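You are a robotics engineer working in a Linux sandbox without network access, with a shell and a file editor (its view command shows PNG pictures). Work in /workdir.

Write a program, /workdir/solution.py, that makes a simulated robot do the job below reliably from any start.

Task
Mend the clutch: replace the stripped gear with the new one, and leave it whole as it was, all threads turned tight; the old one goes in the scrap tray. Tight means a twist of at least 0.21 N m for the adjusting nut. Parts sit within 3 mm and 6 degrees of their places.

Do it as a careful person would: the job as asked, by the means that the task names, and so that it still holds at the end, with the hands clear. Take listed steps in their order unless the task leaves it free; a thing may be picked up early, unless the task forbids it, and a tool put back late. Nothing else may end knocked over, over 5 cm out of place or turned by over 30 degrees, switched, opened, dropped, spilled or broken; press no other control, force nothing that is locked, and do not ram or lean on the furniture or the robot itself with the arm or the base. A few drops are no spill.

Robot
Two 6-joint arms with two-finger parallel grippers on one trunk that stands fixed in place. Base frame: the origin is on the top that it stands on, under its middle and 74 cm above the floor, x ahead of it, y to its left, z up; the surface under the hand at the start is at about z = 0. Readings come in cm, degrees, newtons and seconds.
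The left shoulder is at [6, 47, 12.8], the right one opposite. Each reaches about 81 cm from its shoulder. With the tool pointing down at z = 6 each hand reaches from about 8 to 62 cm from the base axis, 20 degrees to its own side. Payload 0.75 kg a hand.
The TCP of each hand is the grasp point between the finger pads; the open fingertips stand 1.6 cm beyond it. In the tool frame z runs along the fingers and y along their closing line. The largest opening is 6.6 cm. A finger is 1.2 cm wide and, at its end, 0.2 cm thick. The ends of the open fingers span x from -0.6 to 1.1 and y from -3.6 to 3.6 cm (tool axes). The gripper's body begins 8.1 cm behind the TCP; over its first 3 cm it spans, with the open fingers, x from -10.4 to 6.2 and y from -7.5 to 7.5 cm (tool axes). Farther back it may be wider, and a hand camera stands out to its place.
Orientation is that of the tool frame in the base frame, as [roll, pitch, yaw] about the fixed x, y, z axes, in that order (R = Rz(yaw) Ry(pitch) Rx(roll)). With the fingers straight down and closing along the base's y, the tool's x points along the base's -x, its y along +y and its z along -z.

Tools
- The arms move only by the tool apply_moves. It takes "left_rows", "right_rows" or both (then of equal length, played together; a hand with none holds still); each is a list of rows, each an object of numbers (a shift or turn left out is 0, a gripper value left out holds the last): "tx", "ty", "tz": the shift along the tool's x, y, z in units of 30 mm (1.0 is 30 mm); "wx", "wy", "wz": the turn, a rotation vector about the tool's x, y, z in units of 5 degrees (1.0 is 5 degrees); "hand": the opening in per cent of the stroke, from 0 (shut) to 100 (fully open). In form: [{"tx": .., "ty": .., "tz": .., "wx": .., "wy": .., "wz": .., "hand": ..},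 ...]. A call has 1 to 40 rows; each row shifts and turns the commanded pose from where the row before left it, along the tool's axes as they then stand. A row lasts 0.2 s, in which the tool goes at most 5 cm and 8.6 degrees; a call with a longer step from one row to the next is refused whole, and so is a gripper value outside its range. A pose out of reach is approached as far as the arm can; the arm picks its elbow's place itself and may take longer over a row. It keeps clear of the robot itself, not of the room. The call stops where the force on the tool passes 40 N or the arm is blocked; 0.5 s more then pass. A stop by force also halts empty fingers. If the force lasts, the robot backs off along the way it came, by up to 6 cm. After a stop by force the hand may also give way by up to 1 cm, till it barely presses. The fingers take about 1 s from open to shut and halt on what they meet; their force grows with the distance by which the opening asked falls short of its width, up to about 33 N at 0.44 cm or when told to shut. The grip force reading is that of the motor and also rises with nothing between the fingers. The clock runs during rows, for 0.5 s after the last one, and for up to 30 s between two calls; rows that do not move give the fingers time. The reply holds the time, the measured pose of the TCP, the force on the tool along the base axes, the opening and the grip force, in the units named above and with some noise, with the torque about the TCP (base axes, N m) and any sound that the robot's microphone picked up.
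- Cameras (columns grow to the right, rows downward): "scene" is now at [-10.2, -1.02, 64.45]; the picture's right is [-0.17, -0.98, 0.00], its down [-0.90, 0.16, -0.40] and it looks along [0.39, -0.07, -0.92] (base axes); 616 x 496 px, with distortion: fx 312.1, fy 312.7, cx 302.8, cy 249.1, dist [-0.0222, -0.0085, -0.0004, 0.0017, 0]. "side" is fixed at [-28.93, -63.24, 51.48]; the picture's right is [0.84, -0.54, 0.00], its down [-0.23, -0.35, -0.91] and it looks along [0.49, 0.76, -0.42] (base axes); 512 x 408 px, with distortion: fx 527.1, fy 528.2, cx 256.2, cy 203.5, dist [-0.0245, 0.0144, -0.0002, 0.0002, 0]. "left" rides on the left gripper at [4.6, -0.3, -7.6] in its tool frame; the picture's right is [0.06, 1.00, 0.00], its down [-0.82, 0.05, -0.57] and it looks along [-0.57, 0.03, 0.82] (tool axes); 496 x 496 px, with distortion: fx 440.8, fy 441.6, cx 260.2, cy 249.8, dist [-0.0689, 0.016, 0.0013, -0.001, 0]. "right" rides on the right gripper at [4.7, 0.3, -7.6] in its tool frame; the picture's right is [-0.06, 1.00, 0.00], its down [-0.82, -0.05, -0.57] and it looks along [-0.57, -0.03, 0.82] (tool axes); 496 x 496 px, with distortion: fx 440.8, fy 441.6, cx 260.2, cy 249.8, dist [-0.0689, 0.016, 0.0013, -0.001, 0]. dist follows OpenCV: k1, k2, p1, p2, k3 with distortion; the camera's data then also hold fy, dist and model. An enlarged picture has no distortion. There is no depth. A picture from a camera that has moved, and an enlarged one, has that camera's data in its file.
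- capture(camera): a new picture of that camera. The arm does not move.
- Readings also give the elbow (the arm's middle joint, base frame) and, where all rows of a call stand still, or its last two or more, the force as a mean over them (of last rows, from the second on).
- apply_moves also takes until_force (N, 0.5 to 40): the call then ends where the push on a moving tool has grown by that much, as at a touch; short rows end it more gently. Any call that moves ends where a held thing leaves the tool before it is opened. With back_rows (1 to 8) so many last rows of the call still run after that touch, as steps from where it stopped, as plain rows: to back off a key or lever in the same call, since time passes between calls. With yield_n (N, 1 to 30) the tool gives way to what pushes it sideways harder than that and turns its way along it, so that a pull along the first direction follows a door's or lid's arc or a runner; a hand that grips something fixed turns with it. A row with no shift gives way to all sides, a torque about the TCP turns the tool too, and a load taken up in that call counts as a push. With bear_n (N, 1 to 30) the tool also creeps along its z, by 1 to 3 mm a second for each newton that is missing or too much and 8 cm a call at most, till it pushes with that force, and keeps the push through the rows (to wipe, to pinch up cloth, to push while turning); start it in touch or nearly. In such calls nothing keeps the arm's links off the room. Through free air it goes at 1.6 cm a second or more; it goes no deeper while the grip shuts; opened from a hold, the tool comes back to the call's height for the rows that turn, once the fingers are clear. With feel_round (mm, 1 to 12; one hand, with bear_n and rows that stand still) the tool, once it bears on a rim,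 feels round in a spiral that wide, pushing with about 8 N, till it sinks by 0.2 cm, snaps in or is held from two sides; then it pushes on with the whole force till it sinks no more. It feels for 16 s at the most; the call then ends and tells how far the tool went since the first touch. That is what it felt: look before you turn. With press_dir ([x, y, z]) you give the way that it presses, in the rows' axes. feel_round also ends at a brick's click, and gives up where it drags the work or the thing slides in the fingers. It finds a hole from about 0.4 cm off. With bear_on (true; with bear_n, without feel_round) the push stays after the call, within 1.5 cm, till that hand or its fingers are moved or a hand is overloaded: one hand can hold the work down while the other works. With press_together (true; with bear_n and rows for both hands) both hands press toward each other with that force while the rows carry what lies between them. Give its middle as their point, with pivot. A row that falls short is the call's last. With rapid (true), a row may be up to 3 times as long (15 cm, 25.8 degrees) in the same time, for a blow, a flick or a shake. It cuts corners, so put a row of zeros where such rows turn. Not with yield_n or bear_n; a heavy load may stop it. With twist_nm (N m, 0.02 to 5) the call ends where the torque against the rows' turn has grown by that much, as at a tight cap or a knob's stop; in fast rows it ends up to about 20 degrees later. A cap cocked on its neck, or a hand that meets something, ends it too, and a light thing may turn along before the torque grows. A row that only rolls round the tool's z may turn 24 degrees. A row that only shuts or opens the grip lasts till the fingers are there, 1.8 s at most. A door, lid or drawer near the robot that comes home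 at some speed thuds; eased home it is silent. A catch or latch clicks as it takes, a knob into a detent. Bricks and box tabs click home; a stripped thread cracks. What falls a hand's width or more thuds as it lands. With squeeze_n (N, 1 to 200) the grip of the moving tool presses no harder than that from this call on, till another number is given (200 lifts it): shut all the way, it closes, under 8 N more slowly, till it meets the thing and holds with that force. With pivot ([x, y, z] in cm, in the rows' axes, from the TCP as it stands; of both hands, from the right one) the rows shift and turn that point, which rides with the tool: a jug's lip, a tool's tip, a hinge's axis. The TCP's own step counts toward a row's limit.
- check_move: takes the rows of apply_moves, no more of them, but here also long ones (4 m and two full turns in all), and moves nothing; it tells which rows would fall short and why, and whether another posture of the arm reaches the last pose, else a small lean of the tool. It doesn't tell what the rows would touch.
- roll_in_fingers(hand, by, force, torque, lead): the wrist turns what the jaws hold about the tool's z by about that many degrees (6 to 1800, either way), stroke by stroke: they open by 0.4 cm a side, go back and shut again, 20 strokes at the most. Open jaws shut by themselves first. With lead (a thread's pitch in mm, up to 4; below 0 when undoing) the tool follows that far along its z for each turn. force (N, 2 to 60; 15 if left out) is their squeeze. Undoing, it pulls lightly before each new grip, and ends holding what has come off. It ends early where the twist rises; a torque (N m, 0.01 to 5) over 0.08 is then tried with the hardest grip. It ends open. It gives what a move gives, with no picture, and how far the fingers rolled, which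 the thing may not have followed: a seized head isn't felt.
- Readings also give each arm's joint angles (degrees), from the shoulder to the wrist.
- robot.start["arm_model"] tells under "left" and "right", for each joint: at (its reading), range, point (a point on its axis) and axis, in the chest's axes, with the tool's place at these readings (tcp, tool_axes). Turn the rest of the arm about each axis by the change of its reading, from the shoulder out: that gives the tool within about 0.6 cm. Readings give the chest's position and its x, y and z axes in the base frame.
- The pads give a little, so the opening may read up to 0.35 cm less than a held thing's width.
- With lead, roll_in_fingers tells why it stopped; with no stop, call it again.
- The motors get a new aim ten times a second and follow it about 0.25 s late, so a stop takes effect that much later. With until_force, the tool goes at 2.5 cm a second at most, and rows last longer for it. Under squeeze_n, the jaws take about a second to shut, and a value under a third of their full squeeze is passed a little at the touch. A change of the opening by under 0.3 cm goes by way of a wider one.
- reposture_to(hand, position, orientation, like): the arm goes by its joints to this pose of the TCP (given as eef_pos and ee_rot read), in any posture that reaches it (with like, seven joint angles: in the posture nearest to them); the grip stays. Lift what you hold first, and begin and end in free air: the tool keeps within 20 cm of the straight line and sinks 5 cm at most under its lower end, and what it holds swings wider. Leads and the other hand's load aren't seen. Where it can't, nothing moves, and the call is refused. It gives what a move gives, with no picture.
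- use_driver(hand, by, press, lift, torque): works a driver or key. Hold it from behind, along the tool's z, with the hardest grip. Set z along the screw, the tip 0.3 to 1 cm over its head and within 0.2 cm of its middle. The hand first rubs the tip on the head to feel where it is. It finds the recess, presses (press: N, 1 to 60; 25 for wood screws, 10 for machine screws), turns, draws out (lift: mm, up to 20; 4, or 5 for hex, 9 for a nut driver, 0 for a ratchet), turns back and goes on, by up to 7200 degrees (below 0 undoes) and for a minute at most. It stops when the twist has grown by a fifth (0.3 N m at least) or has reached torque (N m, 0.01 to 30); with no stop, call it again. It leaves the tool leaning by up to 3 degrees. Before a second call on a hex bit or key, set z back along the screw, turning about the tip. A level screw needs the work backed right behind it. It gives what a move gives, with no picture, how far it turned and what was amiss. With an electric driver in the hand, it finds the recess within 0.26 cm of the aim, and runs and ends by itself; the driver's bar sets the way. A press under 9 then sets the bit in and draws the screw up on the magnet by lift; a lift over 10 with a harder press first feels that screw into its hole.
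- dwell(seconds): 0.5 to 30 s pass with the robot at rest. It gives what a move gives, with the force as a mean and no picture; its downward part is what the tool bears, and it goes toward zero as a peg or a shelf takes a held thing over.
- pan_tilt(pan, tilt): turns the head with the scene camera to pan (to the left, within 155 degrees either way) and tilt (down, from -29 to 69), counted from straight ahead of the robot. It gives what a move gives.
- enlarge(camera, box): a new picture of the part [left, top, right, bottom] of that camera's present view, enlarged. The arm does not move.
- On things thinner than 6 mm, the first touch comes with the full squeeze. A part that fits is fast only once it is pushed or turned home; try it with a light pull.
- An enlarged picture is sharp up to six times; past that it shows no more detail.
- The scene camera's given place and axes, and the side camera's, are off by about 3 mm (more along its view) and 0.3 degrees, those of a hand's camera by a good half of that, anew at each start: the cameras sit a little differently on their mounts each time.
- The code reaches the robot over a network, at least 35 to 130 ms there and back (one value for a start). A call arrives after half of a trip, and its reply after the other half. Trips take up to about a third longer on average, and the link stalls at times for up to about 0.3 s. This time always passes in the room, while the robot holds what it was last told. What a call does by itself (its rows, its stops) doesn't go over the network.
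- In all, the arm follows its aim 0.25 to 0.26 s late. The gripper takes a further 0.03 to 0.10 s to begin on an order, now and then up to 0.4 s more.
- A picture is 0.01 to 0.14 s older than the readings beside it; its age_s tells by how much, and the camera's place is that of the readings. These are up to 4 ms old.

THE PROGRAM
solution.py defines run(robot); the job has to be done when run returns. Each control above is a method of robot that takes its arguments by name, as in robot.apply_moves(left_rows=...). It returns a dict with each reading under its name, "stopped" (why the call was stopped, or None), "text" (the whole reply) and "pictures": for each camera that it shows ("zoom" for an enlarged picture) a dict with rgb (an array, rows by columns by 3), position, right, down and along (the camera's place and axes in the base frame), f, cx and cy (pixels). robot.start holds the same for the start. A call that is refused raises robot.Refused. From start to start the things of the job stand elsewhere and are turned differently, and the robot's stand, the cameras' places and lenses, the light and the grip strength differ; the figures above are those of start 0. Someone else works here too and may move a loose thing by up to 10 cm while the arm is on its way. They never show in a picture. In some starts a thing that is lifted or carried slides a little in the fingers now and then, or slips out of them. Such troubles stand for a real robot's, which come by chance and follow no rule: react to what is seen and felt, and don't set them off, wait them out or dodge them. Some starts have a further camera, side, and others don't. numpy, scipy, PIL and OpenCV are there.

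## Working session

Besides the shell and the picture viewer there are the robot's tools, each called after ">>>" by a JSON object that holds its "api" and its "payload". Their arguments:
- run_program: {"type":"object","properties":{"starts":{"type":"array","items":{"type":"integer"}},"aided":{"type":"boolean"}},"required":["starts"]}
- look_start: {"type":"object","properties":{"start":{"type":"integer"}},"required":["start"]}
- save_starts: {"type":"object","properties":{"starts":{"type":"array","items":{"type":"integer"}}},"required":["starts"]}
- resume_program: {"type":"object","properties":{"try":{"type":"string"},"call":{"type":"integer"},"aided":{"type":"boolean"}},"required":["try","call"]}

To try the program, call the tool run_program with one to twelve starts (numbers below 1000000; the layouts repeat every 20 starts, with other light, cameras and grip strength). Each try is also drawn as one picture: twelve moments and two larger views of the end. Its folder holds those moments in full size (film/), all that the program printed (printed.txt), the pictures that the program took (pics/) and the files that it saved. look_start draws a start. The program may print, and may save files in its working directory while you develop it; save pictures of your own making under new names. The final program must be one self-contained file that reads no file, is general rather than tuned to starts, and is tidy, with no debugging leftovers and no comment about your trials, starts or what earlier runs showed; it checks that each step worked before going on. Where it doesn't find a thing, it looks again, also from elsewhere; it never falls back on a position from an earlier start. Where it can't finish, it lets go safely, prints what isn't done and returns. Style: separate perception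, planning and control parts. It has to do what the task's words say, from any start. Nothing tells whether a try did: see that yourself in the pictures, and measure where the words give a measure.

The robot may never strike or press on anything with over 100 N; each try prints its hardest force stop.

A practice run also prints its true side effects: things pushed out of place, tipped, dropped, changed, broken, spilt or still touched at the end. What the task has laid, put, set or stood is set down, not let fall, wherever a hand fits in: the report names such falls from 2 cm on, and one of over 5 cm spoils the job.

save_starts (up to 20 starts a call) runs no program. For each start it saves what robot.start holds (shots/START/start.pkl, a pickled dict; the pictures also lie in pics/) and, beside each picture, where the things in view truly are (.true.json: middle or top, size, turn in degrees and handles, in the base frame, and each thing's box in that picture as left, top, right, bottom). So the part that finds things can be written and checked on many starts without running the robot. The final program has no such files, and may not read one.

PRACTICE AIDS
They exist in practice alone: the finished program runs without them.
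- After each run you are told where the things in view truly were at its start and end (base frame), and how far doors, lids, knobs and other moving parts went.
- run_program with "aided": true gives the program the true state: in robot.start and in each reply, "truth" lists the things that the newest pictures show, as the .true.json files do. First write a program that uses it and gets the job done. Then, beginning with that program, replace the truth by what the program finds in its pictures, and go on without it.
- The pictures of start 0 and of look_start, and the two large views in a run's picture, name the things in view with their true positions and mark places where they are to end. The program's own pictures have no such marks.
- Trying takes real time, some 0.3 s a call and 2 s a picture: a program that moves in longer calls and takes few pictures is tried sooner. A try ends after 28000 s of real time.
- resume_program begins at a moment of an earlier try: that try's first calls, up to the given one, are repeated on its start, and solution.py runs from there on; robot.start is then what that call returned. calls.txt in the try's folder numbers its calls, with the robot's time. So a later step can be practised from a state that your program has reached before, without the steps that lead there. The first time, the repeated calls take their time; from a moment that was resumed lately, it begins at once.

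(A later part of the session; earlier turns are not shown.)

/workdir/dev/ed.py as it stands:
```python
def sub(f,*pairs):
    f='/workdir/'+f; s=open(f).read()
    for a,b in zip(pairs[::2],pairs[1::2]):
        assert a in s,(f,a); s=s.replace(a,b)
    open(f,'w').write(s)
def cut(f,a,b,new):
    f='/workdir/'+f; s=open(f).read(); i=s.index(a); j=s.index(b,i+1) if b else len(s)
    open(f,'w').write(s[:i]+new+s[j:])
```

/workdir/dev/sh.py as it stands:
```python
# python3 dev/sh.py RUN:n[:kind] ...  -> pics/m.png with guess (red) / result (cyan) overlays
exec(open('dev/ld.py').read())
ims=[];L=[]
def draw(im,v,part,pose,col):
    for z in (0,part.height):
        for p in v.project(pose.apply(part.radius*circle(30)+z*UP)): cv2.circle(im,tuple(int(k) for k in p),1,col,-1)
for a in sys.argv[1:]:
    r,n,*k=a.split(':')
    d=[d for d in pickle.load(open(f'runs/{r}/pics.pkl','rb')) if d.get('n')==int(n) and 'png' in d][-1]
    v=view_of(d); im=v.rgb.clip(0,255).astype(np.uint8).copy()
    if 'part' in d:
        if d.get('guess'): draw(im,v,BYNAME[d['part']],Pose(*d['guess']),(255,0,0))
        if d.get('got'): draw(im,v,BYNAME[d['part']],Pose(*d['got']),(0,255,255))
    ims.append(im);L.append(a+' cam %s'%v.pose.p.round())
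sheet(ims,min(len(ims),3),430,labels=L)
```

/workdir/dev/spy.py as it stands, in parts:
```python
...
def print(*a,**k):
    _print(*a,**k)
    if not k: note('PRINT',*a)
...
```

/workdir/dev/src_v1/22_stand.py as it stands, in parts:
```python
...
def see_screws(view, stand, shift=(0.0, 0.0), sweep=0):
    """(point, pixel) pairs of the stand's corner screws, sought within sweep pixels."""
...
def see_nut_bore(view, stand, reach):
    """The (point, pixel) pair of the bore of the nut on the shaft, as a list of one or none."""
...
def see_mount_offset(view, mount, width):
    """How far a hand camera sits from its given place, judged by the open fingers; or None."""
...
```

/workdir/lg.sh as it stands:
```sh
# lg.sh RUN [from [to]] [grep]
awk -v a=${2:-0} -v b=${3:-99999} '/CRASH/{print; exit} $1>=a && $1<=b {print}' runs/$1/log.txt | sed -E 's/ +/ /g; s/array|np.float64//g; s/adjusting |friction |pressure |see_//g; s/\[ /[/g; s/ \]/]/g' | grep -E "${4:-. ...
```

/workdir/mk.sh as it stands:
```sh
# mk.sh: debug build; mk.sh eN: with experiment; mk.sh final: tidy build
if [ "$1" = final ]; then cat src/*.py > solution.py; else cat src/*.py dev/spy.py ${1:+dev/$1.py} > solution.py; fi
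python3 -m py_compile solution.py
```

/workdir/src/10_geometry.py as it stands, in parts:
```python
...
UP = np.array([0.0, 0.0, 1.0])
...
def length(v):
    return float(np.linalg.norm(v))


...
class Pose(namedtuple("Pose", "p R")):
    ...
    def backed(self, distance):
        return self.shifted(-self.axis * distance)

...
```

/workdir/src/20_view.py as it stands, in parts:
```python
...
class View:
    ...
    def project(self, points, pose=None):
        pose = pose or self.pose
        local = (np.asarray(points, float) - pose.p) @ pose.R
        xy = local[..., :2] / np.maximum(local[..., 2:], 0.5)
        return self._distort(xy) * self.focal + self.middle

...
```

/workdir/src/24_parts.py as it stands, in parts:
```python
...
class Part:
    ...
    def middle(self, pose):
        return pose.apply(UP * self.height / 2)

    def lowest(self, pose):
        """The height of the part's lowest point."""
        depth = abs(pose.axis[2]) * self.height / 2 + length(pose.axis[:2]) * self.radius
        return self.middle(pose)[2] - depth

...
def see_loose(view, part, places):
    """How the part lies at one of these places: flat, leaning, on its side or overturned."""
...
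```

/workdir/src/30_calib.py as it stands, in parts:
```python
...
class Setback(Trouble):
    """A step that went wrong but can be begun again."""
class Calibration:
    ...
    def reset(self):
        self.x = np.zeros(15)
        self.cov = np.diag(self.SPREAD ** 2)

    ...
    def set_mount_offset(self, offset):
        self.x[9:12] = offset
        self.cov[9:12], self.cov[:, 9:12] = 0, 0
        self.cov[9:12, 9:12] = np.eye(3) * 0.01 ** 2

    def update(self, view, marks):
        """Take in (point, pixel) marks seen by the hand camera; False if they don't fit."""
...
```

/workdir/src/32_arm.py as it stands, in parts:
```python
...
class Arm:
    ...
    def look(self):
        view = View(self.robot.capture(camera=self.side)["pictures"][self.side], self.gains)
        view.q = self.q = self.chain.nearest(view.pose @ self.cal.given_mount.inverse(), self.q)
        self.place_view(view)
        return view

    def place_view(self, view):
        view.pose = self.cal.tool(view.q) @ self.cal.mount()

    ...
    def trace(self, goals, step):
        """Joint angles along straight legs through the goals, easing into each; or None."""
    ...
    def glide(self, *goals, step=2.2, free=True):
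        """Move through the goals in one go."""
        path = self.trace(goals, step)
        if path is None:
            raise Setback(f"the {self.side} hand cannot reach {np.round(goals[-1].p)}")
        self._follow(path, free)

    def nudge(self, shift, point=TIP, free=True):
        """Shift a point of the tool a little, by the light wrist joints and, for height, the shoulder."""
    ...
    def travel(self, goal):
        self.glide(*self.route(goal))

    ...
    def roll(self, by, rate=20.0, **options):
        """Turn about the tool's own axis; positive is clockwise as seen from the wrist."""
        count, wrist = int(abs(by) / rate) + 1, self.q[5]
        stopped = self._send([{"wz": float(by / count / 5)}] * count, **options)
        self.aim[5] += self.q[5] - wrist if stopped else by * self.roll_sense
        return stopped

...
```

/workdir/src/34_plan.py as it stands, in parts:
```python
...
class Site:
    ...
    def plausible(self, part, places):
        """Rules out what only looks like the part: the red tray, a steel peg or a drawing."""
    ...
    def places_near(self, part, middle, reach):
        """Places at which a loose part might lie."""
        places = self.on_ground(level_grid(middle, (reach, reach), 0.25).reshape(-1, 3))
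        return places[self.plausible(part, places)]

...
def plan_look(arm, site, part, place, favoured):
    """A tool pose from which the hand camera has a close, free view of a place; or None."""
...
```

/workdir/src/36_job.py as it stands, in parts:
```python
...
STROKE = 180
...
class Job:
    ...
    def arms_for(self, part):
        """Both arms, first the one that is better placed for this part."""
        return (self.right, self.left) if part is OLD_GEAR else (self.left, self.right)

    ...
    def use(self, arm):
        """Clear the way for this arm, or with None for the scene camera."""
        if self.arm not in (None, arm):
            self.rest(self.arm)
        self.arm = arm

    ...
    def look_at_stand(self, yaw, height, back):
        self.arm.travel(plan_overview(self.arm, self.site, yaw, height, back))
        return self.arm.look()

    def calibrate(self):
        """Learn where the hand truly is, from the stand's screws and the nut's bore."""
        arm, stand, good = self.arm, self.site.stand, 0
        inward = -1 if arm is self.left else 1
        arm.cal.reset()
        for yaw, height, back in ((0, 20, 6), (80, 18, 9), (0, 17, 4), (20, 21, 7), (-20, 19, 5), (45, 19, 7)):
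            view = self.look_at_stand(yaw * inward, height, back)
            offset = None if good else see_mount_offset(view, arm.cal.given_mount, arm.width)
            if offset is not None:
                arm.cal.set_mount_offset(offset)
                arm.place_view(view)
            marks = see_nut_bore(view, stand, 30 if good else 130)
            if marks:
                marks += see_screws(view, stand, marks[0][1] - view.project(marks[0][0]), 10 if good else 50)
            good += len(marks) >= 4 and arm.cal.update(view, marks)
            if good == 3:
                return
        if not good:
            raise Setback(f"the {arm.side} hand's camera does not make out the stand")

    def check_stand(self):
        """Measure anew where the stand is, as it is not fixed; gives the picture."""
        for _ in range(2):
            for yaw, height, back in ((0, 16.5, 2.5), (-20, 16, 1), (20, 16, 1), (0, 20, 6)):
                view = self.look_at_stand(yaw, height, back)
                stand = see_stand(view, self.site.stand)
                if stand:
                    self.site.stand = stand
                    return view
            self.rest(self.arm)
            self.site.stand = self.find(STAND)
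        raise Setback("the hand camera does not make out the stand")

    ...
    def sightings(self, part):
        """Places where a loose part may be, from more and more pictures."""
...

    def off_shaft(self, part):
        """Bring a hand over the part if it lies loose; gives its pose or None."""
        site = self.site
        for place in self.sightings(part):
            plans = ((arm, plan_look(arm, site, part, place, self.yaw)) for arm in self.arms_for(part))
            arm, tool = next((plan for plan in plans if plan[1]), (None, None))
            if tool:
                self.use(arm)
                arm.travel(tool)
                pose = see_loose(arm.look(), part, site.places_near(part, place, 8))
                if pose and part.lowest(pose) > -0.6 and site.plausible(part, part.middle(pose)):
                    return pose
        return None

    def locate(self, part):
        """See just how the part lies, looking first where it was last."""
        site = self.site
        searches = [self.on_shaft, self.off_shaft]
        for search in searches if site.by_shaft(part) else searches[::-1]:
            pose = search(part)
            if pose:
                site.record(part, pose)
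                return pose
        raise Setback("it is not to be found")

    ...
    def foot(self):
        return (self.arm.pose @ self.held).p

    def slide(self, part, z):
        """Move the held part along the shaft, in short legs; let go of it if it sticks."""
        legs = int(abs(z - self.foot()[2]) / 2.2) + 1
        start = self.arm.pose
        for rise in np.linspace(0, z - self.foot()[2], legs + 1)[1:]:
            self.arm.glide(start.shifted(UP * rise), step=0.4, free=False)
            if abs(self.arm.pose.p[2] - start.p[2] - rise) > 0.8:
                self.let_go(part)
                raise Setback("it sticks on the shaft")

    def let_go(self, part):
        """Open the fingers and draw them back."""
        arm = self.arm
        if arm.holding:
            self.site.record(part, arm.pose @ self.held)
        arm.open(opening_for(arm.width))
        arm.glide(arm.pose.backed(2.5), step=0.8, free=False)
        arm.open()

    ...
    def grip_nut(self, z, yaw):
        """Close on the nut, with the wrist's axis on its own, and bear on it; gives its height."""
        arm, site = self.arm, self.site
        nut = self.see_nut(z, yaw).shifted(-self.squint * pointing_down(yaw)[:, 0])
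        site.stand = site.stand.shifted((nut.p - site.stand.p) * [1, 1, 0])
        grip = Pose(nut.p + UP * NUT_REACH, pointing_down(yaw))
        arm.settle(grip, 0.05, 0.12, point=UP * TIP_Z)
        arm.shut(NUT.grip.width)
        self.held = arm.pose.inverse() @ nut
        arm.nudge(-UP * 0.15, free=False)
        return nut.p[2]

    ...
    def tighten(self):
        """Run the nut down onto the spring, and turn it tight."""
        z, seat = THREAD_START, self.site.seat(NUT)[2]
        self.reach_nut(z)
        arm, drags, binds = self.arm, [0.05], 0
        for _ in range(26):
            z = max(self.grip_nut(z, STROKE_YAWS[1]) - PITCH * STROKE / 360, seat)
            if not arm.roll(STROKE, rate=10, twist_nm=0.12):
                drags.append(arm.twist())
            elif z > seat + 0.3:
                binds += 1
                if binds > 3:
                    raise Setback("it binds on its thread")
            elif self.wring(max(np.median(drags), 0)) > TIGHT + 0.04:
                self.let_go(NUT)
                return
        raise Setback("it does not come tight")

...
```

View /workdir/pics/m.png

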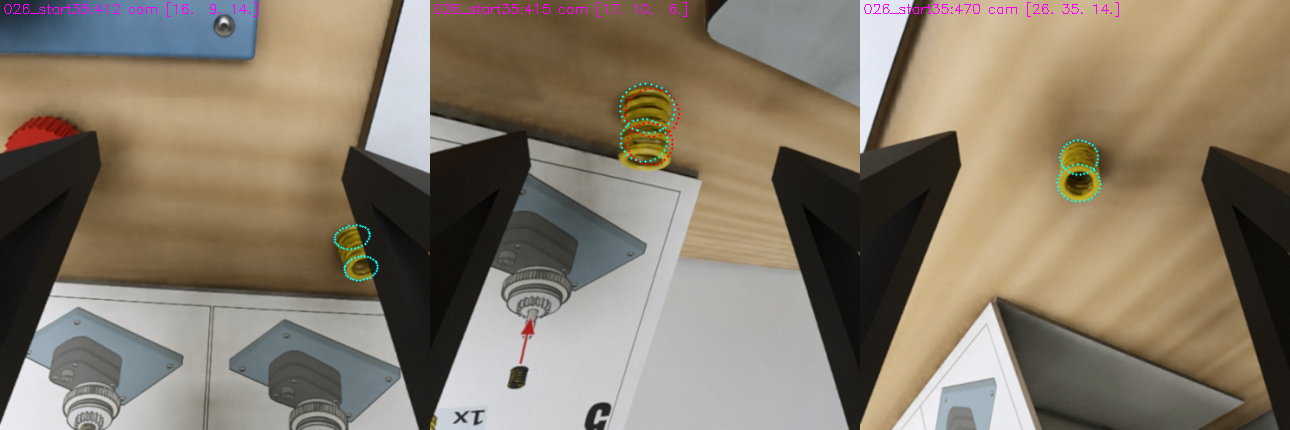

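```bash
cd /workdir && python3 - <<'E'
import sys; sys.path.insert(0,'dev')
from ed import *
J='src/36_job.py'
cut(J,'    def off_shaft(self, part):','    def locate','''    def near(self, part, place):
        """The part's pose if a hand brought over this place sees it lying there, else None."""
        site = self.site
        for arm in self.arms_for(part):
            tool = plan_look(arm, site, part, place, self.yaw)
            if tool:
                self.use(arm)
                arm.travel(tool)
                pose = see_loose(arm.look(), part, site.places_near(part, place, 8))
                credible = pose and part.lowest(pose) > -0.6 and site.plausible(part, part.middle(pose))
                return pose if credible else None
        return None

    def off_shaft(self, part):
        """The part's pose, seen from straight above, if it lies loose; else None."""
        for place in self.sightings(part):
            pose = self.near(part, place)
            if pose and length((pose.p - place)[:2]) > 2.5:
                pose = self.near(part, pose.p)
            if pose:
                return pose
        return None

''')
cut(J,'    def calibrate(self):','    def check_stand','''    def calibrate(self):
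        """Learn where the hand truly is, from the stand's screws and the nut's bore."""
        arm, stand, seen = self.arm, self.site.stand, 0
        inward = -1 if arm is self.left else 1
        arm.cal.reset()
        for yaw, height, back in CALIBRATION_VIEWS:
            view = self.look_at_stand(yaw * inward, height, back)
            offset = None if seen else see_mount_offset(view, arm.cal.given_mount, arm.width)
            if offset is not None:
                arm.cal.set_mount_offset(offset)
                arm.place_view(view)
            bore_reach, screw_reach = (130, 50) if seen < 5 else (30, 10)
            marks = see_nut_bore(view, stand, bore_reach)
            if marks:
                marks += see_screws(view, stand, marks[0][1] - view.project(marks[0][0]), screw_reach)
            if len(marks) > 1 and arm.cal.update(view, marks):
                seen += len(marks)
            if seen >= 13:
                return
        if seen < 8:
            raise Setback(f"the {arm.side} hand's camera does not make out the stand")

''')
sub(J,'SIDES = ','''CALIBRATION_VIEWS = [(0, 20, 6), (80, 18, 9), (0, 17, 4), (20, 21, 7), (-20, 19, 5), (45, 19, 7),
                     (0, 21, 9), (0, 21, 3)]
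SIDES = ''',
'''        arm.nudge(-UP * 0.15, free=False)
        return nut.p[2]''','''        return nut.p[2]''',
'''            if not arm.roll(STROKE, rate=10''','''            arm.nudge(-UP * 0.15, free=False)
            if not arm.roll(STROKE, rate=10''',
'''"""Close on the nut, with the wrist's axis on its own, and bear on it; gives its height."""''','''"""Close on the nut with the wrist's axis on its own; gives the nut's height."""''',
'if abs(self.arm.pose.p[2] - start.p[2] - rise) > 0.8:','if (start.p[2] + rise - self.arm.pose.p[2]) * np.sign(rise) > 0.9:',
'''        arm.glide(arm.pose.backed(2.5), step=0.8, free=False)
''','''        if arm.trace([arm.pose.backed(3.5)], 0.8):
            arm.glide(arm.pose.backed(2.5), step=0.8, free=False)
''')
E
sh mk.sh; grep -h 'touch' runs/02[3-6]_*/log.txt | python3 -c "
import sys,re,numpy as np
R=[]
for l in sys.stdin:
    v=[np.array(x.split(),float) for x in re.findall(r'\[([^\]]*)\]',l)]
    w=float(re.search(r' w (\S+)',l).group(1)); R.append((round(w,0),v[0][2]>6,v[-1][2]))
R=np.array(R)
for w in np.unique(R[:,0]):
  for h in (0,1):
    m=R[(R[:,0]==w)&(R[:,1]==h),2]
    if len(m): print(w,h,len(m),np.round(np.percentile(m,[0,2,50,98,100]),2))
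"
```

```text
1.0 0 38 [-0.26 -0.25  0.15  0.5   0.63]
1.0 1 68 [-0.38 -0.25  0.06  0.24  0.28]
3.0 0 69 [-0.48 -0.42  0.19  0.55  0.6 ]
3.0 1 104 [-0.43 -0.41 -0.02  0.34  0.38]
4.0 0 36 [-0.5  -0.44  0.24  0.73  0.95]
4.0 1 90 [-0.73 -0.58 -0.06  0.28  0.39]
6.0 0 34 [-0.35 -0.26  0.2   0.54  0.63]
6.0 1 123 [-0.77 -0.76 -0.11  0.4   0.86]
```

```bash
cd /workdir && python3 - <<'E'
import sys; sys.path.insert(0,'dev')
from ed import *
sub('src/36_job.py','* np.sign(rise) > 0.9:','* np.sign(rise) > 1.1:','self.foot()[2]) / 2.2) + 1','self.foot()[2]) / 1.8) + 1')
E
sh mk.sh
```

```text
(no output)
```

>>> {"api": "run_program", "payload": {"starts": [34,37,39,40,41,42,43,44,45,46], "aided": true}}

```text
start 34: the program ran to its end; ended at 1137 s after 612 calls; force stops 0; side effects: none; picture: runs/027_start34/film.png
truly, at the start (base frame, cm): new gear middle [31.3, 8.0, 1.5], turned 97.0 degrees; friction disc middle [24.5, 7.0, 7.6], turned -90.0 degrees; pressure plate middle [24.5, 7.0, 8.5], turned -90.0 degrees; clutch spring middle [24.5, 7.0, 10.1], turned -90.0 degrees; adjusting nut middle [24.5, 7.0, 11.8], turned -90.0 degrees; stripped gear middle [24.5, 7.0, 6.7], turned -90.0 degrees; scrap tray top [22.2, -12.5, 0.4], turned -53.0 degrees; clutch leaflet middle [50.3, 17.8, 13.3], turned -88.0 degrees; gearbox stand middle [24.5, 7.0, 6.1], turned -90.0 degrees; peg board middle [26.4, 28.3, 1.1], turned -80.0 degrees; scrap tray middle [22.2, -12.5, 1.4], turned -53.0 degrees
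truly, at the end (base frame, cm): new gear middle [24.5, 7.2, 6.7], turned 35.0 degrees; friction disc middle [24.5, 7.3, 7.6], turned -90.0 degrees; pressure plate middle [24.5, 7.2, 8.5], turned -91.0 degrees; clutch spring middle [24.5, 7.3, 10.1], turned -90.0 degrees; adjusting nut middle [24.5, 7.3, 11.8], turned 109.0 degrees; stripped gear middle [21.9, -12.1, 1.1], turned -120.0 degrees; scrap tray top [22.2, -12.5, 0.4], turned -53.0 degrees; peg board middle [26.4, 28.3, 1.1], turned -80.0 degrees; clutch leaflet middle [50.3, 17.8, 13.3], turned -88.0 degrees; scrap tray middle [22.2, -12.5, 1.4], turned -53.0 degrees; gearbox stand middle [24.5, 7.3, 6.1], turned -90.0 degrees
The clutch is mended, its nut is tight and the stripped gear is in the tray.

start 37: the program ran to its end; ended at 1171 s after 640 calls; force stops 0; side effects: none; picture: runs/027_start37/film.png
truly, at the start (base frame, cm): new gear middle [15.1, 12.3, 2.1], turned 30.0 degrees; friction disc middle [14.5, 7.0, 7.6], turned -90.0 degrees; pressure plate middle [14.5, 7.0, 8.5], turned -90.0 degrees; clutch spring middle [14.5, 7.0, 10.1], turned -90.0 degrees; adjusting nut middle [14.5, 7.0, 11.8], turned -90.0 degrees; stripped gear middle [14.5, 7.0, 6.7], turned -90.0 degrees; scrap tray top [13.5, -13.7, 0.4], turned -94.0 degrees; clutch leaflet middle [40.1, 10.9, 13.3], turned -93.0 degrees; peg board middle [17.0, 28.3, 1.1], turned -100.0 degrees; gearbox stand middle [14.5, 7.0, 6.1], turned -90.0 degrees
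truly, at the end (base frame, cm): new gear middle [14.6, 7.1, 6.7], turned 103.0 degrees; friction disc middle [14.6, 7.1, 7.6], turned -91.0 degrees; pressure plate middle [14.6, 7.1, 8.5], turned -91.0 degrees; clutch spring middle [14.5, 7.2, 10.1], turned -93.0 degrees; adjusting nut middle [14.5, 7.1, 11.8], turned 131.0 degrees; stripped gear middle [13.2, -13.7, 1.1], turned -90.0 degrees; scrap tray top [13.5, -13.7, 0.4], turned -94.0 degrees; peg board middle [17.0, 28.4, 1.1], turned -100.0 degrees; clutch leaflet middle [40.1, 10.9, 13.3], turned -93.0 degrees; scrap tray middle [13.5, -13.7, 1.4], turned -94.0 degrees
stripped gear: the fingers did not get round it
friction disc: it is no longer where it was
The clutch is mended, its nut is tight and the stripped gear is in the tray.

start 39: the program ran to its end; ended at 1116 s after 618 calls; force stops 0; side effects: none; picture: runs/027_start39/film.png
truly, at the start (base frame, cm): new gear middle [11.4, 13.0, 2.1], turned 0.0 degrees; friction disc middle [14.5, 7.0, 7.6], turned -90.0 degrees; pressure plate middle [14.5, 7.0, 8.5], turned -90.0 degrees; clutch spring middle [14.5, 7.0, 10.1], turned -90.0 degrees; adjusting nut middle [14.5, 7.0, 11.8], turned -90.0 degrees; stripped gear middle [14.5, 7.0, 6.7], turned -90.0 degrees; scrap tray top [17.5, -16.6, 0.4], turned -95.0 degrees; clutch leaflet middle [41.8, 6.7, 13.3], turned -90.0 degrees; gearbox stand middle [14.5, 7.0, 6.1], turned -90.0 degrees; scrap tray middle [17.5, -16.6, 1.4], turned -95.0 degrees; peg board middle [14.6, 27.9, 1.1], turned -85.0 degrees
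truly, at the end (base frame, cm): new gear middle [14.5, 6.9, 6.7], turned -77.0 degrees; friction disc middle [14.5, 6.9, 7.6], turned -104.0 degrees; pressure plate middle [14.5, 6.9, 8.5], turned -90.0 degrees; clutch spring middle [14.5, 7.0, 10.1], turned -90.0 degrees; adjusting nut middle [14.4, 6.9, 11.8], turned 115.0 degrees; stripped gear middle [17.5, -16.4, 1.1], turned -90.0 degrees; scrap tray top [17.5, -16.6, 0.4], turned -95.0 degrees; peg board middle [14.6, 27.9, 1.1], turned -85.0 degrees; scrap tray middle [17.5, -16.6, 1.4], turned -95.0 degrees; clutch leaflet middle [41.8, 6.7, 13.3], turned -90.0 degrees
The clutch is mended, its nut is tight and the stripped gear is in the tray.

start 40: the program ran to its end; ended at 1063 s after 593 calls; force stops 0; side effects: none; picture: runs/027_start40/film.png
truly, at the start (base frame, cm): new gear middle [23.1, 5.1, 0.7], turned -68.0 degrees; friction disc middle [14.5, 7.0, 7.6], turned -90.0 degrees; pressure plate middle [14.5, 7.0, 8.5], turned -90.0 degrees; clutch spring middle [14.5, 7.0, 10.1], turned -90.0 degrees; adjusting nut middle [14.5, 7.0, 11.8], turned -90.0 degrees; stripped gear middle [14.5, 7.0, 6.7], turned -90.0 degrees; scrap tray top [18.7, -18.3, 0.4], turned -112.0 degrees; clutch leaflet middle [40.0, 8.9, 13.3], turned -89.0 degrees; gearbox stand middle [14.5, 7.0, 6.1], turned -90.0 degrees; peg board middle [18.8, 29.9, 1.1], turned -93.0 degrees; scrap tray middle [18.7, -18.3, 1.4], turned -112.0 degrees
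truly, at the end (base frame, cm): new gear middle [14.5, 6.9, 6.7], turned -68.0 degrees; friction disc middle [14.5, 6.9, 7.6], turned -103.0 degrees; pressure plate middle [14.5, 6.9, 8.5], turned -90.0 degrees; clutch spring middle [14.5, 6.9, 10.1], turned -92.0 degrees; adjusting nut middle [14.5, 7.0, 11.8], turned 155.0 degrees; stripped gear middle [18.9, -18.3, 1.1], turned -90.0 degrees; scrap tray top [18.7, -18.3, 0.4], turned -112.0 degrees; peg board middle [18.8, 29.9, 1.1], turned -93.0 degrees; scrap tray middle [18.7, -18.3, 1.4], turned -112.0 degrees; clutch leaflet middle [40.0, 8.9, 13.3], turned -89.0 degrees
The clutch is mended, its nut is tight and the stripped gear is in the tray.

start 41: the program ran to its end; ended at 1132 s after 653 calls; force stops 0; side effects: none; picture: runs/027_start41/film.png
truly, at the start (base frame, cm): new gear middle [24.0, 22.2, 2.4], turned -90.0 degrees; friction disc middle [19.5, -3.0, 7.6], turned -90.0 degrees; pressure plate middle [19.5, -3.0, 8.5], turned -90.0 degrees; clutch spring middle [19.5, -3.0, 10.1], turned -90.0 degrees; adjusting nut middle [19.5, -3.0, 11.8], turned -90.0 degrees; stripped gear middle [19.5, -3.0, 6.7], turned -90.0 degrees; scrap tray top [15.7, -25.7, 0.4], turned -71.0 degrees; clutch leaflet middle [47.3, -4.4, 13.3], turned -90.0 degrees; peg board middle [19.5, 18.0, 1.1], turned -90.0 degrees; gearbox stand middle [19.5, -3.0, 6.1], turned -90.0 degrees; scrap tray middle [15.7, -25.7, 1.4], turned -71.0 degrees
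truly, at the end (base frame, cm): new gear middle [20.2, -1.8, 6.7], turned -92.0 degrees; friction disc middle [20.2, -1.8, 7.6], turned -80.0 degrees; pressure plate middle [20.2, -1.8, 8.5], turned -60.0 degrees; clutch spring middle [20.2, -1.8, 10.1], turned -83.0 degrees; adjusting nut middle [20.2, -1.8, 11.8], turned 60.0 degrees; stripped gear middle [15.1, -25.6, 1.1], turned -80.0 degrees; scrap tray top [15.7, -25.7, 0.4], turned -71.0 degrees; scrap tray middle [15.7, -25.7, 1.4], turned -71.0 degrees; peg board middle [19.5, 18.0, 1.1], turned -90.0 degrees
The clutch is mended, its nut is tight and the stripped gear is in the tray.

start 42: the program ran to its end; ended at 2273 s after 915 calls; force stops 0; side effects: none; picture: runs/027_start42/film.png
truly, at the start (base frame, cm): new gear middle [18.4, 13.0, 2.1], turned -120.0 degrees; friction disc middle [14.5, 7.0, 7.6], turned -90.0 degrees; pressure plate middle [14.5, 7.0, 8.5], turned -90.0 degrees; clutch spring middle [14.5, 7.0, 10.1], turned -90.0 degrees; adjusting nut middle [14.5, 7.0, 11.8], turned -90.0 degrees; stripped gear middle [14.5, 7.0, 6.7], turned -90.0 degrees; scrap tray top [14.1, -14.8, 0.4], turned -120.0 degrees; peg board middle [14.9, 29.9, 1.1], turned -87.0 degrees; clutch leaflet middle [39.4, -1.3, 13.3], turned -86.0 degrees; gearbox stand middle [14.5, 7.0, 6.1], turned -90.0 degrees
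truly, at the end (base frame, cm): new gear middle [18.4, 13.0, 2.1], turned -120.0 degrees; friction disc middle [14.5, 7.0, 7.6], turned -90.0 degrees; pressure plate middle [14.5, 7.0, 8.5], turned -90.0 degrees; clutch spring middle [14.5, 7.0, 10.1], turned -90.0 degrees; adjusting nut middle [14.5, 7.0, 11.8], turned -90.0 degrees; stripped gear middle [14.5, 7.0, 6.7], turned -90.0 degrees; scrap tray top [14.1, -14.8, 0.4], turned -120.0 degrees; peg board middle [14.9, 29.9, 1.1], turned -87.0 degrees; scrap tray middle [14.1, -14.8, 1.4], turned -120.0 degrees
new gear: it is not to be found
new gear: it is not to be found
new gear: it is not to be found
new gear: it is not to be found
new gear: it is not to be found
new gear: it is not to be found
new gear: it is not to be found
new gear: it is not to be found
new gear: it is not to be found
new gear: it is not to be found
new gear: it is not to be found
new gear: it is not to be found
Stopped: too many setbacks with the new gear. Not done: find the new gear, take off the adjusting nut, take off the spring, take off the pressure plate, take off the friction disc, scrap the stripped gear, fit the new gear, fit the friction disc, fit the pressure plate, fit the spring, fit and tighten the adjusting nut, check on the stripped gear.

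start 43: the program ran to its end; ended at 1159 s after 655 calls; force stops 0; side effects: none; picture: runs/027_start43/film.png
truly, at the start (base frame, cm): new gear middle [19.0, 22.2, 2.4], turned -90.0 degrees; friction disc middle [14.5, -3.0, 7.6], turned -90.0 degrees; pressure plate middle [14.5, -3.0, 8.5], turned -90.0 degrees; clutch spring middle [14.5, -3.0, 10.1], turned -90.0 degrees; adjusting nut middle [14.5, -3.0, 11.8], turned -90.0 degrees; stripped gear middle [14.5, -3.0, 6.7], turned -90.0 degrees; scrap tray top [12.8, -26.8, 0.4], turned -94.0 degrees; clutch leaflet middle [40.5, 4.8, 13.3], turned -88.0 degrees; scrap tray middle [12.8, -26.8, 1.4], turned -94.0 degrees; peg board middle [14.5, 18.0, 1.1], turned -90.0 degrees; gearbox stand middle [14.5, -3.0, 6.1], turned -90.0 degrees
truly, at the end (base frame, cm): new gear middle [14.5, -3.1, 6.7], turned -85.0 degrees; friction disc middle [14.5, -3.1, 7.6], turned -179.0 degrees; pressure plate middle [14.5, -3.1, 8.5], turned -85.0 degrees; clutch spring middle [14.5, -3.2, 10.1], turned -92.0 degrees; adjusting nut middle [14.5, -3.1, 11.8], turned 161.0 degrees; stripped gear middle [12.3, -26.7, 1.1], turned -90.0 degrees; scrap tray top [12.8, -26.8, 0.4], turned -94.0 degrees; scrap tray middle [12.8, -26.8, 1.4], turned -94.0 degrees; peg board middle [14.5, 18.0, 1.1], turned -90.0 degrees; clutch leaflet middle [40.5, 4.8, 13.3], turned -88.0 degrees
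friction disc: it is no longer where it was
friction disc: it is no longer where it was
The clutch is mended, its nut is tight and the stripped gear is in the tray.

start 44: the program ran to its end; ended at 1111 s after 628 calls; force stops 0; side effects: none; picture: runs/027_start44/film.png
truly, at the start (base frame, cm): new gear middle [24.0, 27.2, 2.4], turned -90.0 degrees; friction disc middle [19.5, 2.0, 7.6], turned -90.0 degrees; pressure plate middle [19.5, 2.0, 8.5], turned -90.0 degrees; clutch spring middle [19.5, 2.0, 10.1], turned -90.0 degrees; adjusting nut middle [19.5, 2.0, 11.8], turned -90.0 degrees; stripped gear middle [19.5, 2.0, 6.7], turned -90.0 degrees; scrap tray top [18.2, -22.3, 0.4], turned -105.0 degrees; clutch leaflet middle [44.4, 4.5, 13.3], turned -82.0 degrees; gearbox stand middle [19.5, 2.0, 6.1], turned -90.0 degrees; scrap tray middle [18.2, -22.3, 1.4], turned -105.0 degrees; peg board middle [19.5, 23.0, 1.1], turned -90.0 degrees
truly, at the end (base frame, cm): new gear middle [19.5, 1.9, 6.7], turned -90.0 degrees; friction disc middle [19.5, 2.0, 7.6], turned -90.0 degrees; pressure plate middle [19.5, 2.0, 8.5], turned -81.0 degrees; clutch spring middle [19.5, 2.1, 10.1], turned -90.0 degrees; adjusting nut middle [19.5, 2.0, 11.8], turned -138.0 degrees; stripped gear middle [17.6, -22.0, 1.1], turned -90.0 degrees; scrap tray top [18.2, -22.3, 0.4], turned -105.0 degrees; peg board middle [19.5, 23.0, 1.1], turned -90.0 degrees; scrap tray middle [18.2, -22.3, 1.4], turned -105.0 degrees; clutch leaflet middle [44.4, 4.5, 13.3], turned -82.0 degrees
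The clutch is mended, its nut is tight and the stripped gear is in the tray.

start 45: the program ran to its end; ended at 1083 s after 622 calls; force stops 0; side effects: none; picture: runs/027_start45/film.png
truly, at the start (base frame, cm): new gear middle [24.0, 27.2, 2.4], turned -90.0 degrees; friction disc middle [19.5, 2.0, 7.6], turned -90.0 degrees; pressure plate middle [19.5, 2.0, 8.5], turned -90.0 degrees; clutch spring middle [19.5, 2.0, 10.1], turned -90.0 degrees; adjusting nut middle [19.5, 2.0, 11.8], turned -90.0 degrees; stripped gear middle [19.5, 2.0, 6.7], turned -90.0 degrees; scrap tray top [15.5, -23.3, 0.4], turned -74.0 degrees; clutch leaflet middle [44.7, 3.0, 13.3], turned -88.0 degrees; peg board middle [19.5, 23.0, 1.1], turned -90.0 degrees; gearbox stand middle [19.5, 2.0, 6.1], turned -90.0 degrees; scrap tray middle [15.5, -23.3, 1.4], turned -74.0 degrees
truly, at the end (base frame, cm): new gear middle [19.5, 2.0, 6.7], turned -89.0 degrees; friction disc middle [19.4, 2.0, 7.6], turned -74.0 degrees; pressure plate middle [19.5, 2.0, 8.5], turned -91.0 degrees; clutch spring middle [19.5, 2.0, 10.1], turned -91.0 degrees; adjusting nut middle [19.5, 2.0, 11.8], turned 89.0 degrees; stripped gear middle [15.4, -23.3, 1.1], turned -90.0 degrees; scrap tray top [15.6, -23.3, 0.4], turned -74.0 degrees; peg board middle [19.5, 23.0, 1.1], turned -90.0 degrees; scrap tray middle [15.6, -23.3, 1.4], turned -74.0 degrees
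The clutch is mended, its nut is tight and the stripped gear is in the tray.

start 46: the program ran to its end; ended at 1074 s after 600 calls; force stops 0; side effects: none; picture: runs/027_start46/film.png
truly, at the start (base frame, cm): new gear middle [21.7, 9.9, 1.2], turned 121.0 degrees; friction disc middle [14.5, 7.0, 7.6], turned -90.0 degrees; pressure plate middle [14.5, 7.0, 8.5], turned -90.0 degrees; clutch spring middle [14.5, 7.0, 10.1], turned -90.0 degrees; adjusting nut middle [14.5, 7.0, 11.8], turned -90.0 degrees; stripped gear middle [14.5, 7.0, 6.7], turned -90.0 degrees; scrap tray top [12.0, -12.9, 0.4], turned -66.0 degrees; clutch leaflet middle [41.8, 4.0, 13.3], turned -89.0 degrees; peg board middle [15.3, 29.3, 1.1], turned -75.0 degrees; gearbox stand middle [14.5, 7.0, 6.1], turned -90.0 degrees; scrap tray middle [12.0, -12.9, 1.4], turned -66.0 degrees
truly, at the end (base frame, cm): new gear middle [14.5, 7.0, 6.7], turned 150.0 degrees; friction disc middle [14.5, 7.0, 7.6], turned 15.0 degrees; pressure plate middle [14.5, 7.0, 8.5], turned -90.0 degrees; clutch spring middle [14.5, 7.0, 10.1], turned -91.0 degrees; adjusting nut middle [14.5, 7.1, 11.8], turned -76.0 degrees; stripped gear middle [12.1, -12.5, 1.1], turned -90.0 degrees; scrap tray top [12.0, -12.9, 0.4], turned -66.0 degrees; peg board middle [15.3, 29.3, 1.1], turned -75.0 degrees; scrap tray middle [12.0, -12.9, 1.4], turned -66.0 degrees; clutch leaflet middle [41.8, 4.0, 13.3], turned -89.0 degrees
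The clutch is mended, its nut is tight and the stripped gear is in the tray.
```

```bash
cd /workdir; sh lg.sh 027_start42 0 75 | cut -c1-130 | head -36; echo; for s in 37 43; do sh lg.sh 027_start$s 0 9999 | grep -B3 -A2 'no longer'; done; sh lg.sh 027_start37 0 9999 | grep -B5 'get round'
```

```text
 8 19 cal 4 True [0.12 -0.17 -0.23 -0. 0.21 0.04 -0. 0.65 0.09 0.09 -0.21 0.02]
 10 24 cal 4 True [0.92 -0.58 0.48 0.03 -0.1 0.79 0.79 0.72 0.04 0.09 -0.21 0.02]
 12 29 cal 4 True [1.05 -0.48 0.49 0.03 -0.18 0.96 0.87 0.68 0.11 0.09 -0.21 0.02]
 14 33 cal 4 True [1.14 -0.54 0.49 0.01 -0.1 1.06 0.96 0.69 0.07 0.09 -0.21 0.02]
 17 48 cal 4 True [-1.15 -0.33 0.1 0.46 0.5 3.44 -0.72 0.34 0.02 -0.07 0.27 -0.12]
 19 54 cal 3 True [-0.78 -0.11 -0.04 0.42 0.22 3.83 -0.47 0.52 0.11 -0.07 0.27 -0.12]
 21 59 cal 4 True [-0.56 -0.13 -0.07 0.41 0.35 4.03 -0.35 0.49 0.07 -0.07 0.27 -0.12]
 23 63 cal 4 True [-0.53 -0.15 -0.12 0.4 0.38 4.11 -0.33 0.5 0.05 -0.07 0.27 -0.12]
 26 70 spot new gear 0.15 [7.67 -9.52 -0.] [18.4, 13.0, 2.1]
 27 70 spot new gear 1.63 [18.31 13.92 1.4] [18.4, 13.0, 2.1]
 28 70 spot new gear 1.63 [18.32 13.94 1.4] [18.4, 13.0, 2.1]
 29 70 spot new gear 0.60 [31.88 -18.48 0.] [18.4, 13.0, 2.1]
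 30 70 spot new gear 0.67 [30.4 8.65 0.] [18.4, 13.0, 2.1]
 31 70 spot new gear 0.88 [20.83 24.45 0.8] [18.4, 13.0, 2.1]
 34 82 spot new gear 0.28 [12.9 12.82 1.4] [18.4, 13.0, 2.1]
 34 82 loose new gear None TRUE [18.4, 13.0, 2.1] tilt 0
 37 84 spot new gear 0.31 [13.09 12.8 1.4] [18.4, 13.0, 2.1]
 37 84 loose new gear None TRUE [18.4, 13.0, 2.1] tilt 0
 40 93 spot new gear 0.05 [19.82 21.54 -0.] [18.4, 13.0, 2.1]
 40 93 loose new gear None TRUE [18.4, 13.0, 2.1] tilt 0
 44 104 spot new gear 0.33 [16.71 -0.35 -0.] [18.4, 13.0, 2.1]
 44 104 loose new gear None TRUE [18.4, 13.0, 2.1] tilt 0
 47 114 spot new gear 0.29 [18.43 13.81 1.4] [18.4, 13.0, 2.1]
 47 114 loose new gear None TRUE [18.4, 13.0, 2.1] tilt 0
 50 121 spot new gear 0.11 [11.72 12.59 1.4] [18.4, 13.0, 2.1]
 50 121 loose new gear None TRUE [18.4, 13.0, 2.1] tilt 0
 54 131 spot new gear 0.18 [12.91 -0.31 -0.] [18.4, 13.0, 2.1]
 54 131 loose new gear None TRUE [18.4, 13.0, 2.1] tilt 0
 57 140 spot new gear 0.04 [24.33 8.26 0.] [18.4, 13.0, 2.1]
 57 140 loose new gear None TRUE [18.4, 13.0, 2.1] tilt 0
 60 148 spot new gear 0.05 [12.58 16.48 -0.] [18.4, 13.0, 2.1]
 60 148 loose new gear None TRUE [18.4, 13.0, 2.1] tilt 0
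 63 155 spot new gear 0.10 [7.48 8.74 0.] [18.4, 13.0, 2.1]
 63 155 loose new gear None TRUE [18.4, 13.0, 2.1] tilt 0
 66 165 spot new gear 0.08 [11. -1.6 0.] [18.4, 13.0, 2.1]
 66 165 loose new gear None TRUE [18.4, 13.0, 2.1] tilt 0

 342 641 spot disc 1.55 [8.13 17.94 0.] [7.9, 17.3, 0.3]
 342 641 loose disc [8.13 17.94 0.01] axis [-0. -0. 1.] ERR [0.23 0.64 -0.04] tilt 0
 345 651 see approach disc None TRUE [7.9, 17.3, 0.3] tilt 0
 345 651 PRINT disc: it is no longer where it was
 346 652 wait -0.01 6.6
 349 657 TAKE disc
 321 589 spot disc 1.53 [30.9 31.75 0.] [31.9, 31.1, 0.3]
 321 589 loose disc [30.75 31.74 0.26] axis [-0.05 0.02 1.] ERR [-1.16 0.64 0.21] tilt 0
 324 598 see approach disc None TRUE [31.9, 31.1, 0.3] tilt 0
 324 598 PRINT disc: it is no longer where it was
 325 599 wait 0.06 6.6
 328 603 TAKE disc
 331 611 spot disc 1.58 [30.9 31.75 0.] [31.9, 31.1, 0.3]
 331 611 loose disc [30.73 31.75 0.31] axis [-0.03 -0.01 1.] ERR [-1.18 0.65 0.26] tilt 0
 334 620 see approach disc None TRUE [31.9, 31.1, 0.3] tilt 0
 334 620 PRINT disc: it is no longer where it was
 335 621 wait -0.02 6.6
 338 626 TAKE disc
 256 472 TAKE stripped gear
 259 488 stand (([14.99, 7.72, 0.]), (1.0)) ([14.5, 7.0, 6.1], -90.0, 0)
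 259 488 see on_shaft stripped gear [14.97 7.72 6.01] lean [-0. 0.01] moved [-0.02 0. 0.01] ERR [0.47 0.72 0.01] tilt 0
 262 495 see approach stripped gear [14.89 7.67 6.01] lean [-0.02 -0.] moved [-0.08 -0.05 0.] ERR [0.39 0.67 0.01] tilt 0
 270 508 settle 5 [-0.1 0.07 0.44]
 270 508 PRINT stripped gear: the fingers did not get round it
```

```bash
cd /workdir && python3 dev/sh.py 027_start42:34 027_start42:47 027_start37:342 027_start37:345 027_start43:321 027_start43:324; cat src/20_view.py src/21_scene.py
```

```text
# =============================================================================
# Perception
# =============================================================================

def white_balance(picture):
    """Gains that take out a camera's colour cast, judged by the pale things in its picture."""
    rgb = cv2.blur(np.asarray(picture["rgb"], np.float32), (5, 5))[::4, ::4].reshape(-1, 3)
    tints = np.log(rgb[(rgb.min(1) > 100) & (rgb.max(1) < 250)])
    tints -= tints.mean(1, keepdims=True)
    cast = np.zeros(3, np.float32)
    for reach in (0.14, 0.09, 0.06):
        pale = tints[np.linalg.norm(tints - cast, axis=1) < reach]
        if len(pale) > 100:
            cast = np.median(pale, 0)
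    return np.exp(-cast)


class View:
    """A picture and the place it was taken from."""

    def __init__(self, picture, gains=1):
        self.rgb = np.asarray(picture["rgb"], np.float32) * gains
        axes = np.array([picture["right"], picture["down"], picture["along"]], float).T
        self.pose = Pose(np.array(picture["position"], float), turn(turn_of(axes)))
        self.focal = np.array([picture["f"], picture.get("fy", picture["f"])], float)
        self.middle = np.array([picture["cx"], picture["cy"]], float) - 0.5
        self.dist = np.array(picture.get("dist", np.zeros(5)), float)
        self.size = np.array(self.rgb.shape[1::-1])
        self._blurred = {}
        self.smooth = self.blurred(0.7)

    def blurred(self, blur):
        blur = round(float(blur), 1)
        if blur not in self._blurred:
            self._blurred[blur] = cv2.GaussianBlur(self.rgb, (0, 0), blur)
        return self._blurred[blur]

    def _distort(self, xy):
        k1, k2, p1, p2, k3 = self.dist
        x, y = xy[..., 0], xy[..., 1]
        r2 = np.minimum(x * x + y * y, 2.5)
        gain = 1 + r2 * (k1 + r2 * (k2 + r2 * k3))
        return np.stack([x * gain + 2 * p1 * x * y + p2 * (r2 + 2 * x * x),
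                         y * gain + 2 * p2 * x * y + p1 * (r2 + 2 * y * y)], -1)

    def project(self, points, pose=None):
        pose = pose or self.pose
        local = (np.asarray(points, float) - pose.p) @ pose.R
        xy = local[..., :2] / np.maximum(local[..., 2:], 0.5)
        return self._distort(xy) * self.focal + self.middle

    def rays(self, pixels):
        seen = (np.asarray(pixels, float) - self.middle) / self.focal
        xy = seen.copy()
        for _ in range(8):
            xy += seen - self._distort(xy)
        return unit(np.concatenate([xy, np.ones_like(xy[..., :1])], -1) @ self.pose.R.T)

    def at_height(self, pixels, z):
        """Where the pixels' rays meet the level plane at height z."""
        rays = self.rays(pixels)
        return self.pose.p + rays * (z - self.pose.p[2]) / np.minimum(rays[..., 2:], -1e-3)

    def scale(self, point):
        """Pixels per cm at a point."""
        return self.focal[0] / max((point - self.pose.p) @ self.pose.axis, 0.5)

    def shows(self, pixels, margin=2):
        return np.all((pixels > margin) & (pixels < self.size - 1 - margin), -1)


def sample(image, pixels):
    """Interpolated values of an image at pixels (column, row)."""
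    where = [pixels[..., 1], pixels[..., 0]]
    if image.ndim == 2:
        return map_coordinates(image, where, order=1, mode="nearest")
    return np.stack([sample(image[..., k], pixels) for k in range(image.shape[2])], -1)


def edge_profiles(image, pixels, normals, reach):
    """Offsets along the normals, and the image's slope at each of them."""
    offsets = np.arange(-reach, reach + 0.01, 0.5)
    steps = np.r_[-reach - 1, -reach - 0.5, offsets, offsets[-1] + 0.5, offsets[-1] + 1]
    values = sample(image, pixels[:, None] + normals[:, None] * steps[:, None])
    return offsets, (values[:, 4:] - values[:, :-4]) / 2


def strongest(offsets, slopes):
    """Place and strength of the highest peak in each profile."""
    inner = slopes[:, 1:-1]
    peaks = np.where((inner >= slopes[:, :-2]) & (inner >= slopes[:, 2:]), inner, 0)
    best = peaks.argmax(1)
    a, b, c = (slopes[np.arange(len(best)), best + k] for k in range(3))
    between = np.clip((c - a) / np.maximum(2 * (2 * b - a - c), 1e-9), -1, 1)
    return offsets[best + 1] + 0.5 * between, peaks.max(1)


def normals_of(pixels, ahead):
    """Unit normals, to the left in the picture, of an outline running toward ahead."""
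    along = unit(ahead - pixels)
    return np.stack([along[..., 1], -along[..., 0]], -1)


def solve(residuals, x, prior_mean, prior_info, rounds=4):
    """Robust least squares with a Gaussian prior; gives the fit and its information."""
    x = np.array(x, float)
    info = prior_info
    for _ in range(rounds):
        r = residuals(x)
        jacobian = np.stack([(residuals(x + 1e-3 * e) - r) / 1e-3 for e in np.eye(len(x))], 1)
        step = np.zeros(len(x))
        for _ in range(4):
            left = r + jacobian @ step
            spread = max(1.5, 1.5 * np.median(np.abs(left))) if len(left) else 1.0
            weighted = jacobian.T / (1 + (left / spread) ** 2)
            info = weighted @ jacobian + prior_info
            step = -np.linalg.solve(info, weighted @ r + prior_info @ (x - prior_mean))
        x += step
        if np.abs(step).max() < 0.02:
            break
    return x, info


# ---- colours, and the large things on the table ---------------------------------

# Colours as (middle, half range) of ln(R/G), ln(G/B) and ln(G).
RED = np.array([[1.19, 0.16, 4.2], [0.75, 0.4, 2.0]])
REDDISH = np.array([[1.04, 0.11, 4.5], [0.95, 0.35, 2.0]])
YELLOW = np.array([[0.1, 1.3, 4.9], [0.16, 0.7, 1.5]])
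BRASS = np.array([[0.21, 1.2, 5.0], [0.2, 0.65, 1.0]])
BROWN = np.array([[0.35, 0.335, 4.9], [0.11, 0.18, 0.9]])
GREY = np.array([[-0.01, -0.02, 5.1], [0.11, 0.14, 0.8]])
WHITE = np.array([[-0.01, -0.01, 5.4], [0.1, 0.13, 0.7]])
BLACK = np.array([[-0.01, -0.01, 3.6], [0.2, 0.25, 1.1]])
BLUE = np.array([[-0.31, -0.22, 4.8], [0.24, 0.19, 1.0]])


def likeness(rgb, colour):
    """From 0 to 1: how well these pixels match a colour."""
    r, g, b = np.moveaxis(np.log(rgb + 12), -1, 0)
    apart = sum(((value - middle) / half) ** 2
                for value, middle, half in zip((r - g, g - b, g), *colour))
    return 1 / (1 + apart * apart * apart)


# A rectangle on the table: its sides, the height at which its outline shows, how far it may
# be turned, its colour, and the contrast with its surroundings at which it counts as found.
Slab = namedtuple("Slab", "name sides z turned colour contrast")
STAND = Slab("gearbox stand", np.array([10.0, 15.0]), 1.0, 90, BLUE, 0.35)
BOARD = Slab("peg board", np.array([18.0, 18.0]), 0.8, 45, WHITE, 0.62)
TRAY = Slab("scrap tray", np.array([11.0, 13.0]), 2.4, 90, RED, 0.55)
LEAFLET = Slab("leaflet's lower edge", np.array([6.0, 43.0]), 0.0, 30, WHITE, 0.25)


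def find_slab(view, slab, cell=0.25):
    """The pose of a slab on the table, or None.  What is black may hide part of it."""
    grid = level_grid([24, 0, slab.z], (30, 45), cell)
    pixels = view.project(grid)
    rgb = sample(view.smooth, pixels)
    known = (view.shows(pixels) * (1 - likeness(rgb, BLACK))).astype(np.float32)
    layers = np.dstack([known * likeness(rgb, slab.colour), known]).astype(np.float32)
    reach = int(length(slab.sides / 2 + 1.5) / cell)
    offsets = np.moveaxis(np.mgrid[-reach:reach + 1, -reach:reach + 1], 0, -1) * cell

    def share(mask):
        sums = cv2.filter2D(layers, -1, mask / mask.sum(), borderType=cv2.BORDER_CONSTANT)
        unknown = np.maximum(0.55 - sums[..., 1], 0)
        return (sums[..., 0] + unknown / 2) / (sums[..., 1] + unknown)

    def best_at(yaw):
        beyond = (np.abs(offsets @ turn(UP * yaw)[:2, :2]) - slab.sides / 2).max(-1)
        inside = np.clip(0.5 - beyond / cell, 0, 1)
        contrast = share(inside * (1 + (beyond > -1.5))) - share((1 - inside) * (beyond < 1.5))
        return contrast.max(), yaw, contrast.argmax()

    _, rough, _ = max(map(best_at, range(-slab.turned, slab.turned, 5)))
    contrast, yaw, index = max(map(best_at, range(rough - 3, rough + 4)))
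    return upright(grid.reshape(-1, 3)[index] * [1, 1, 0], yaw) if contrast > slab.contrast else None
```

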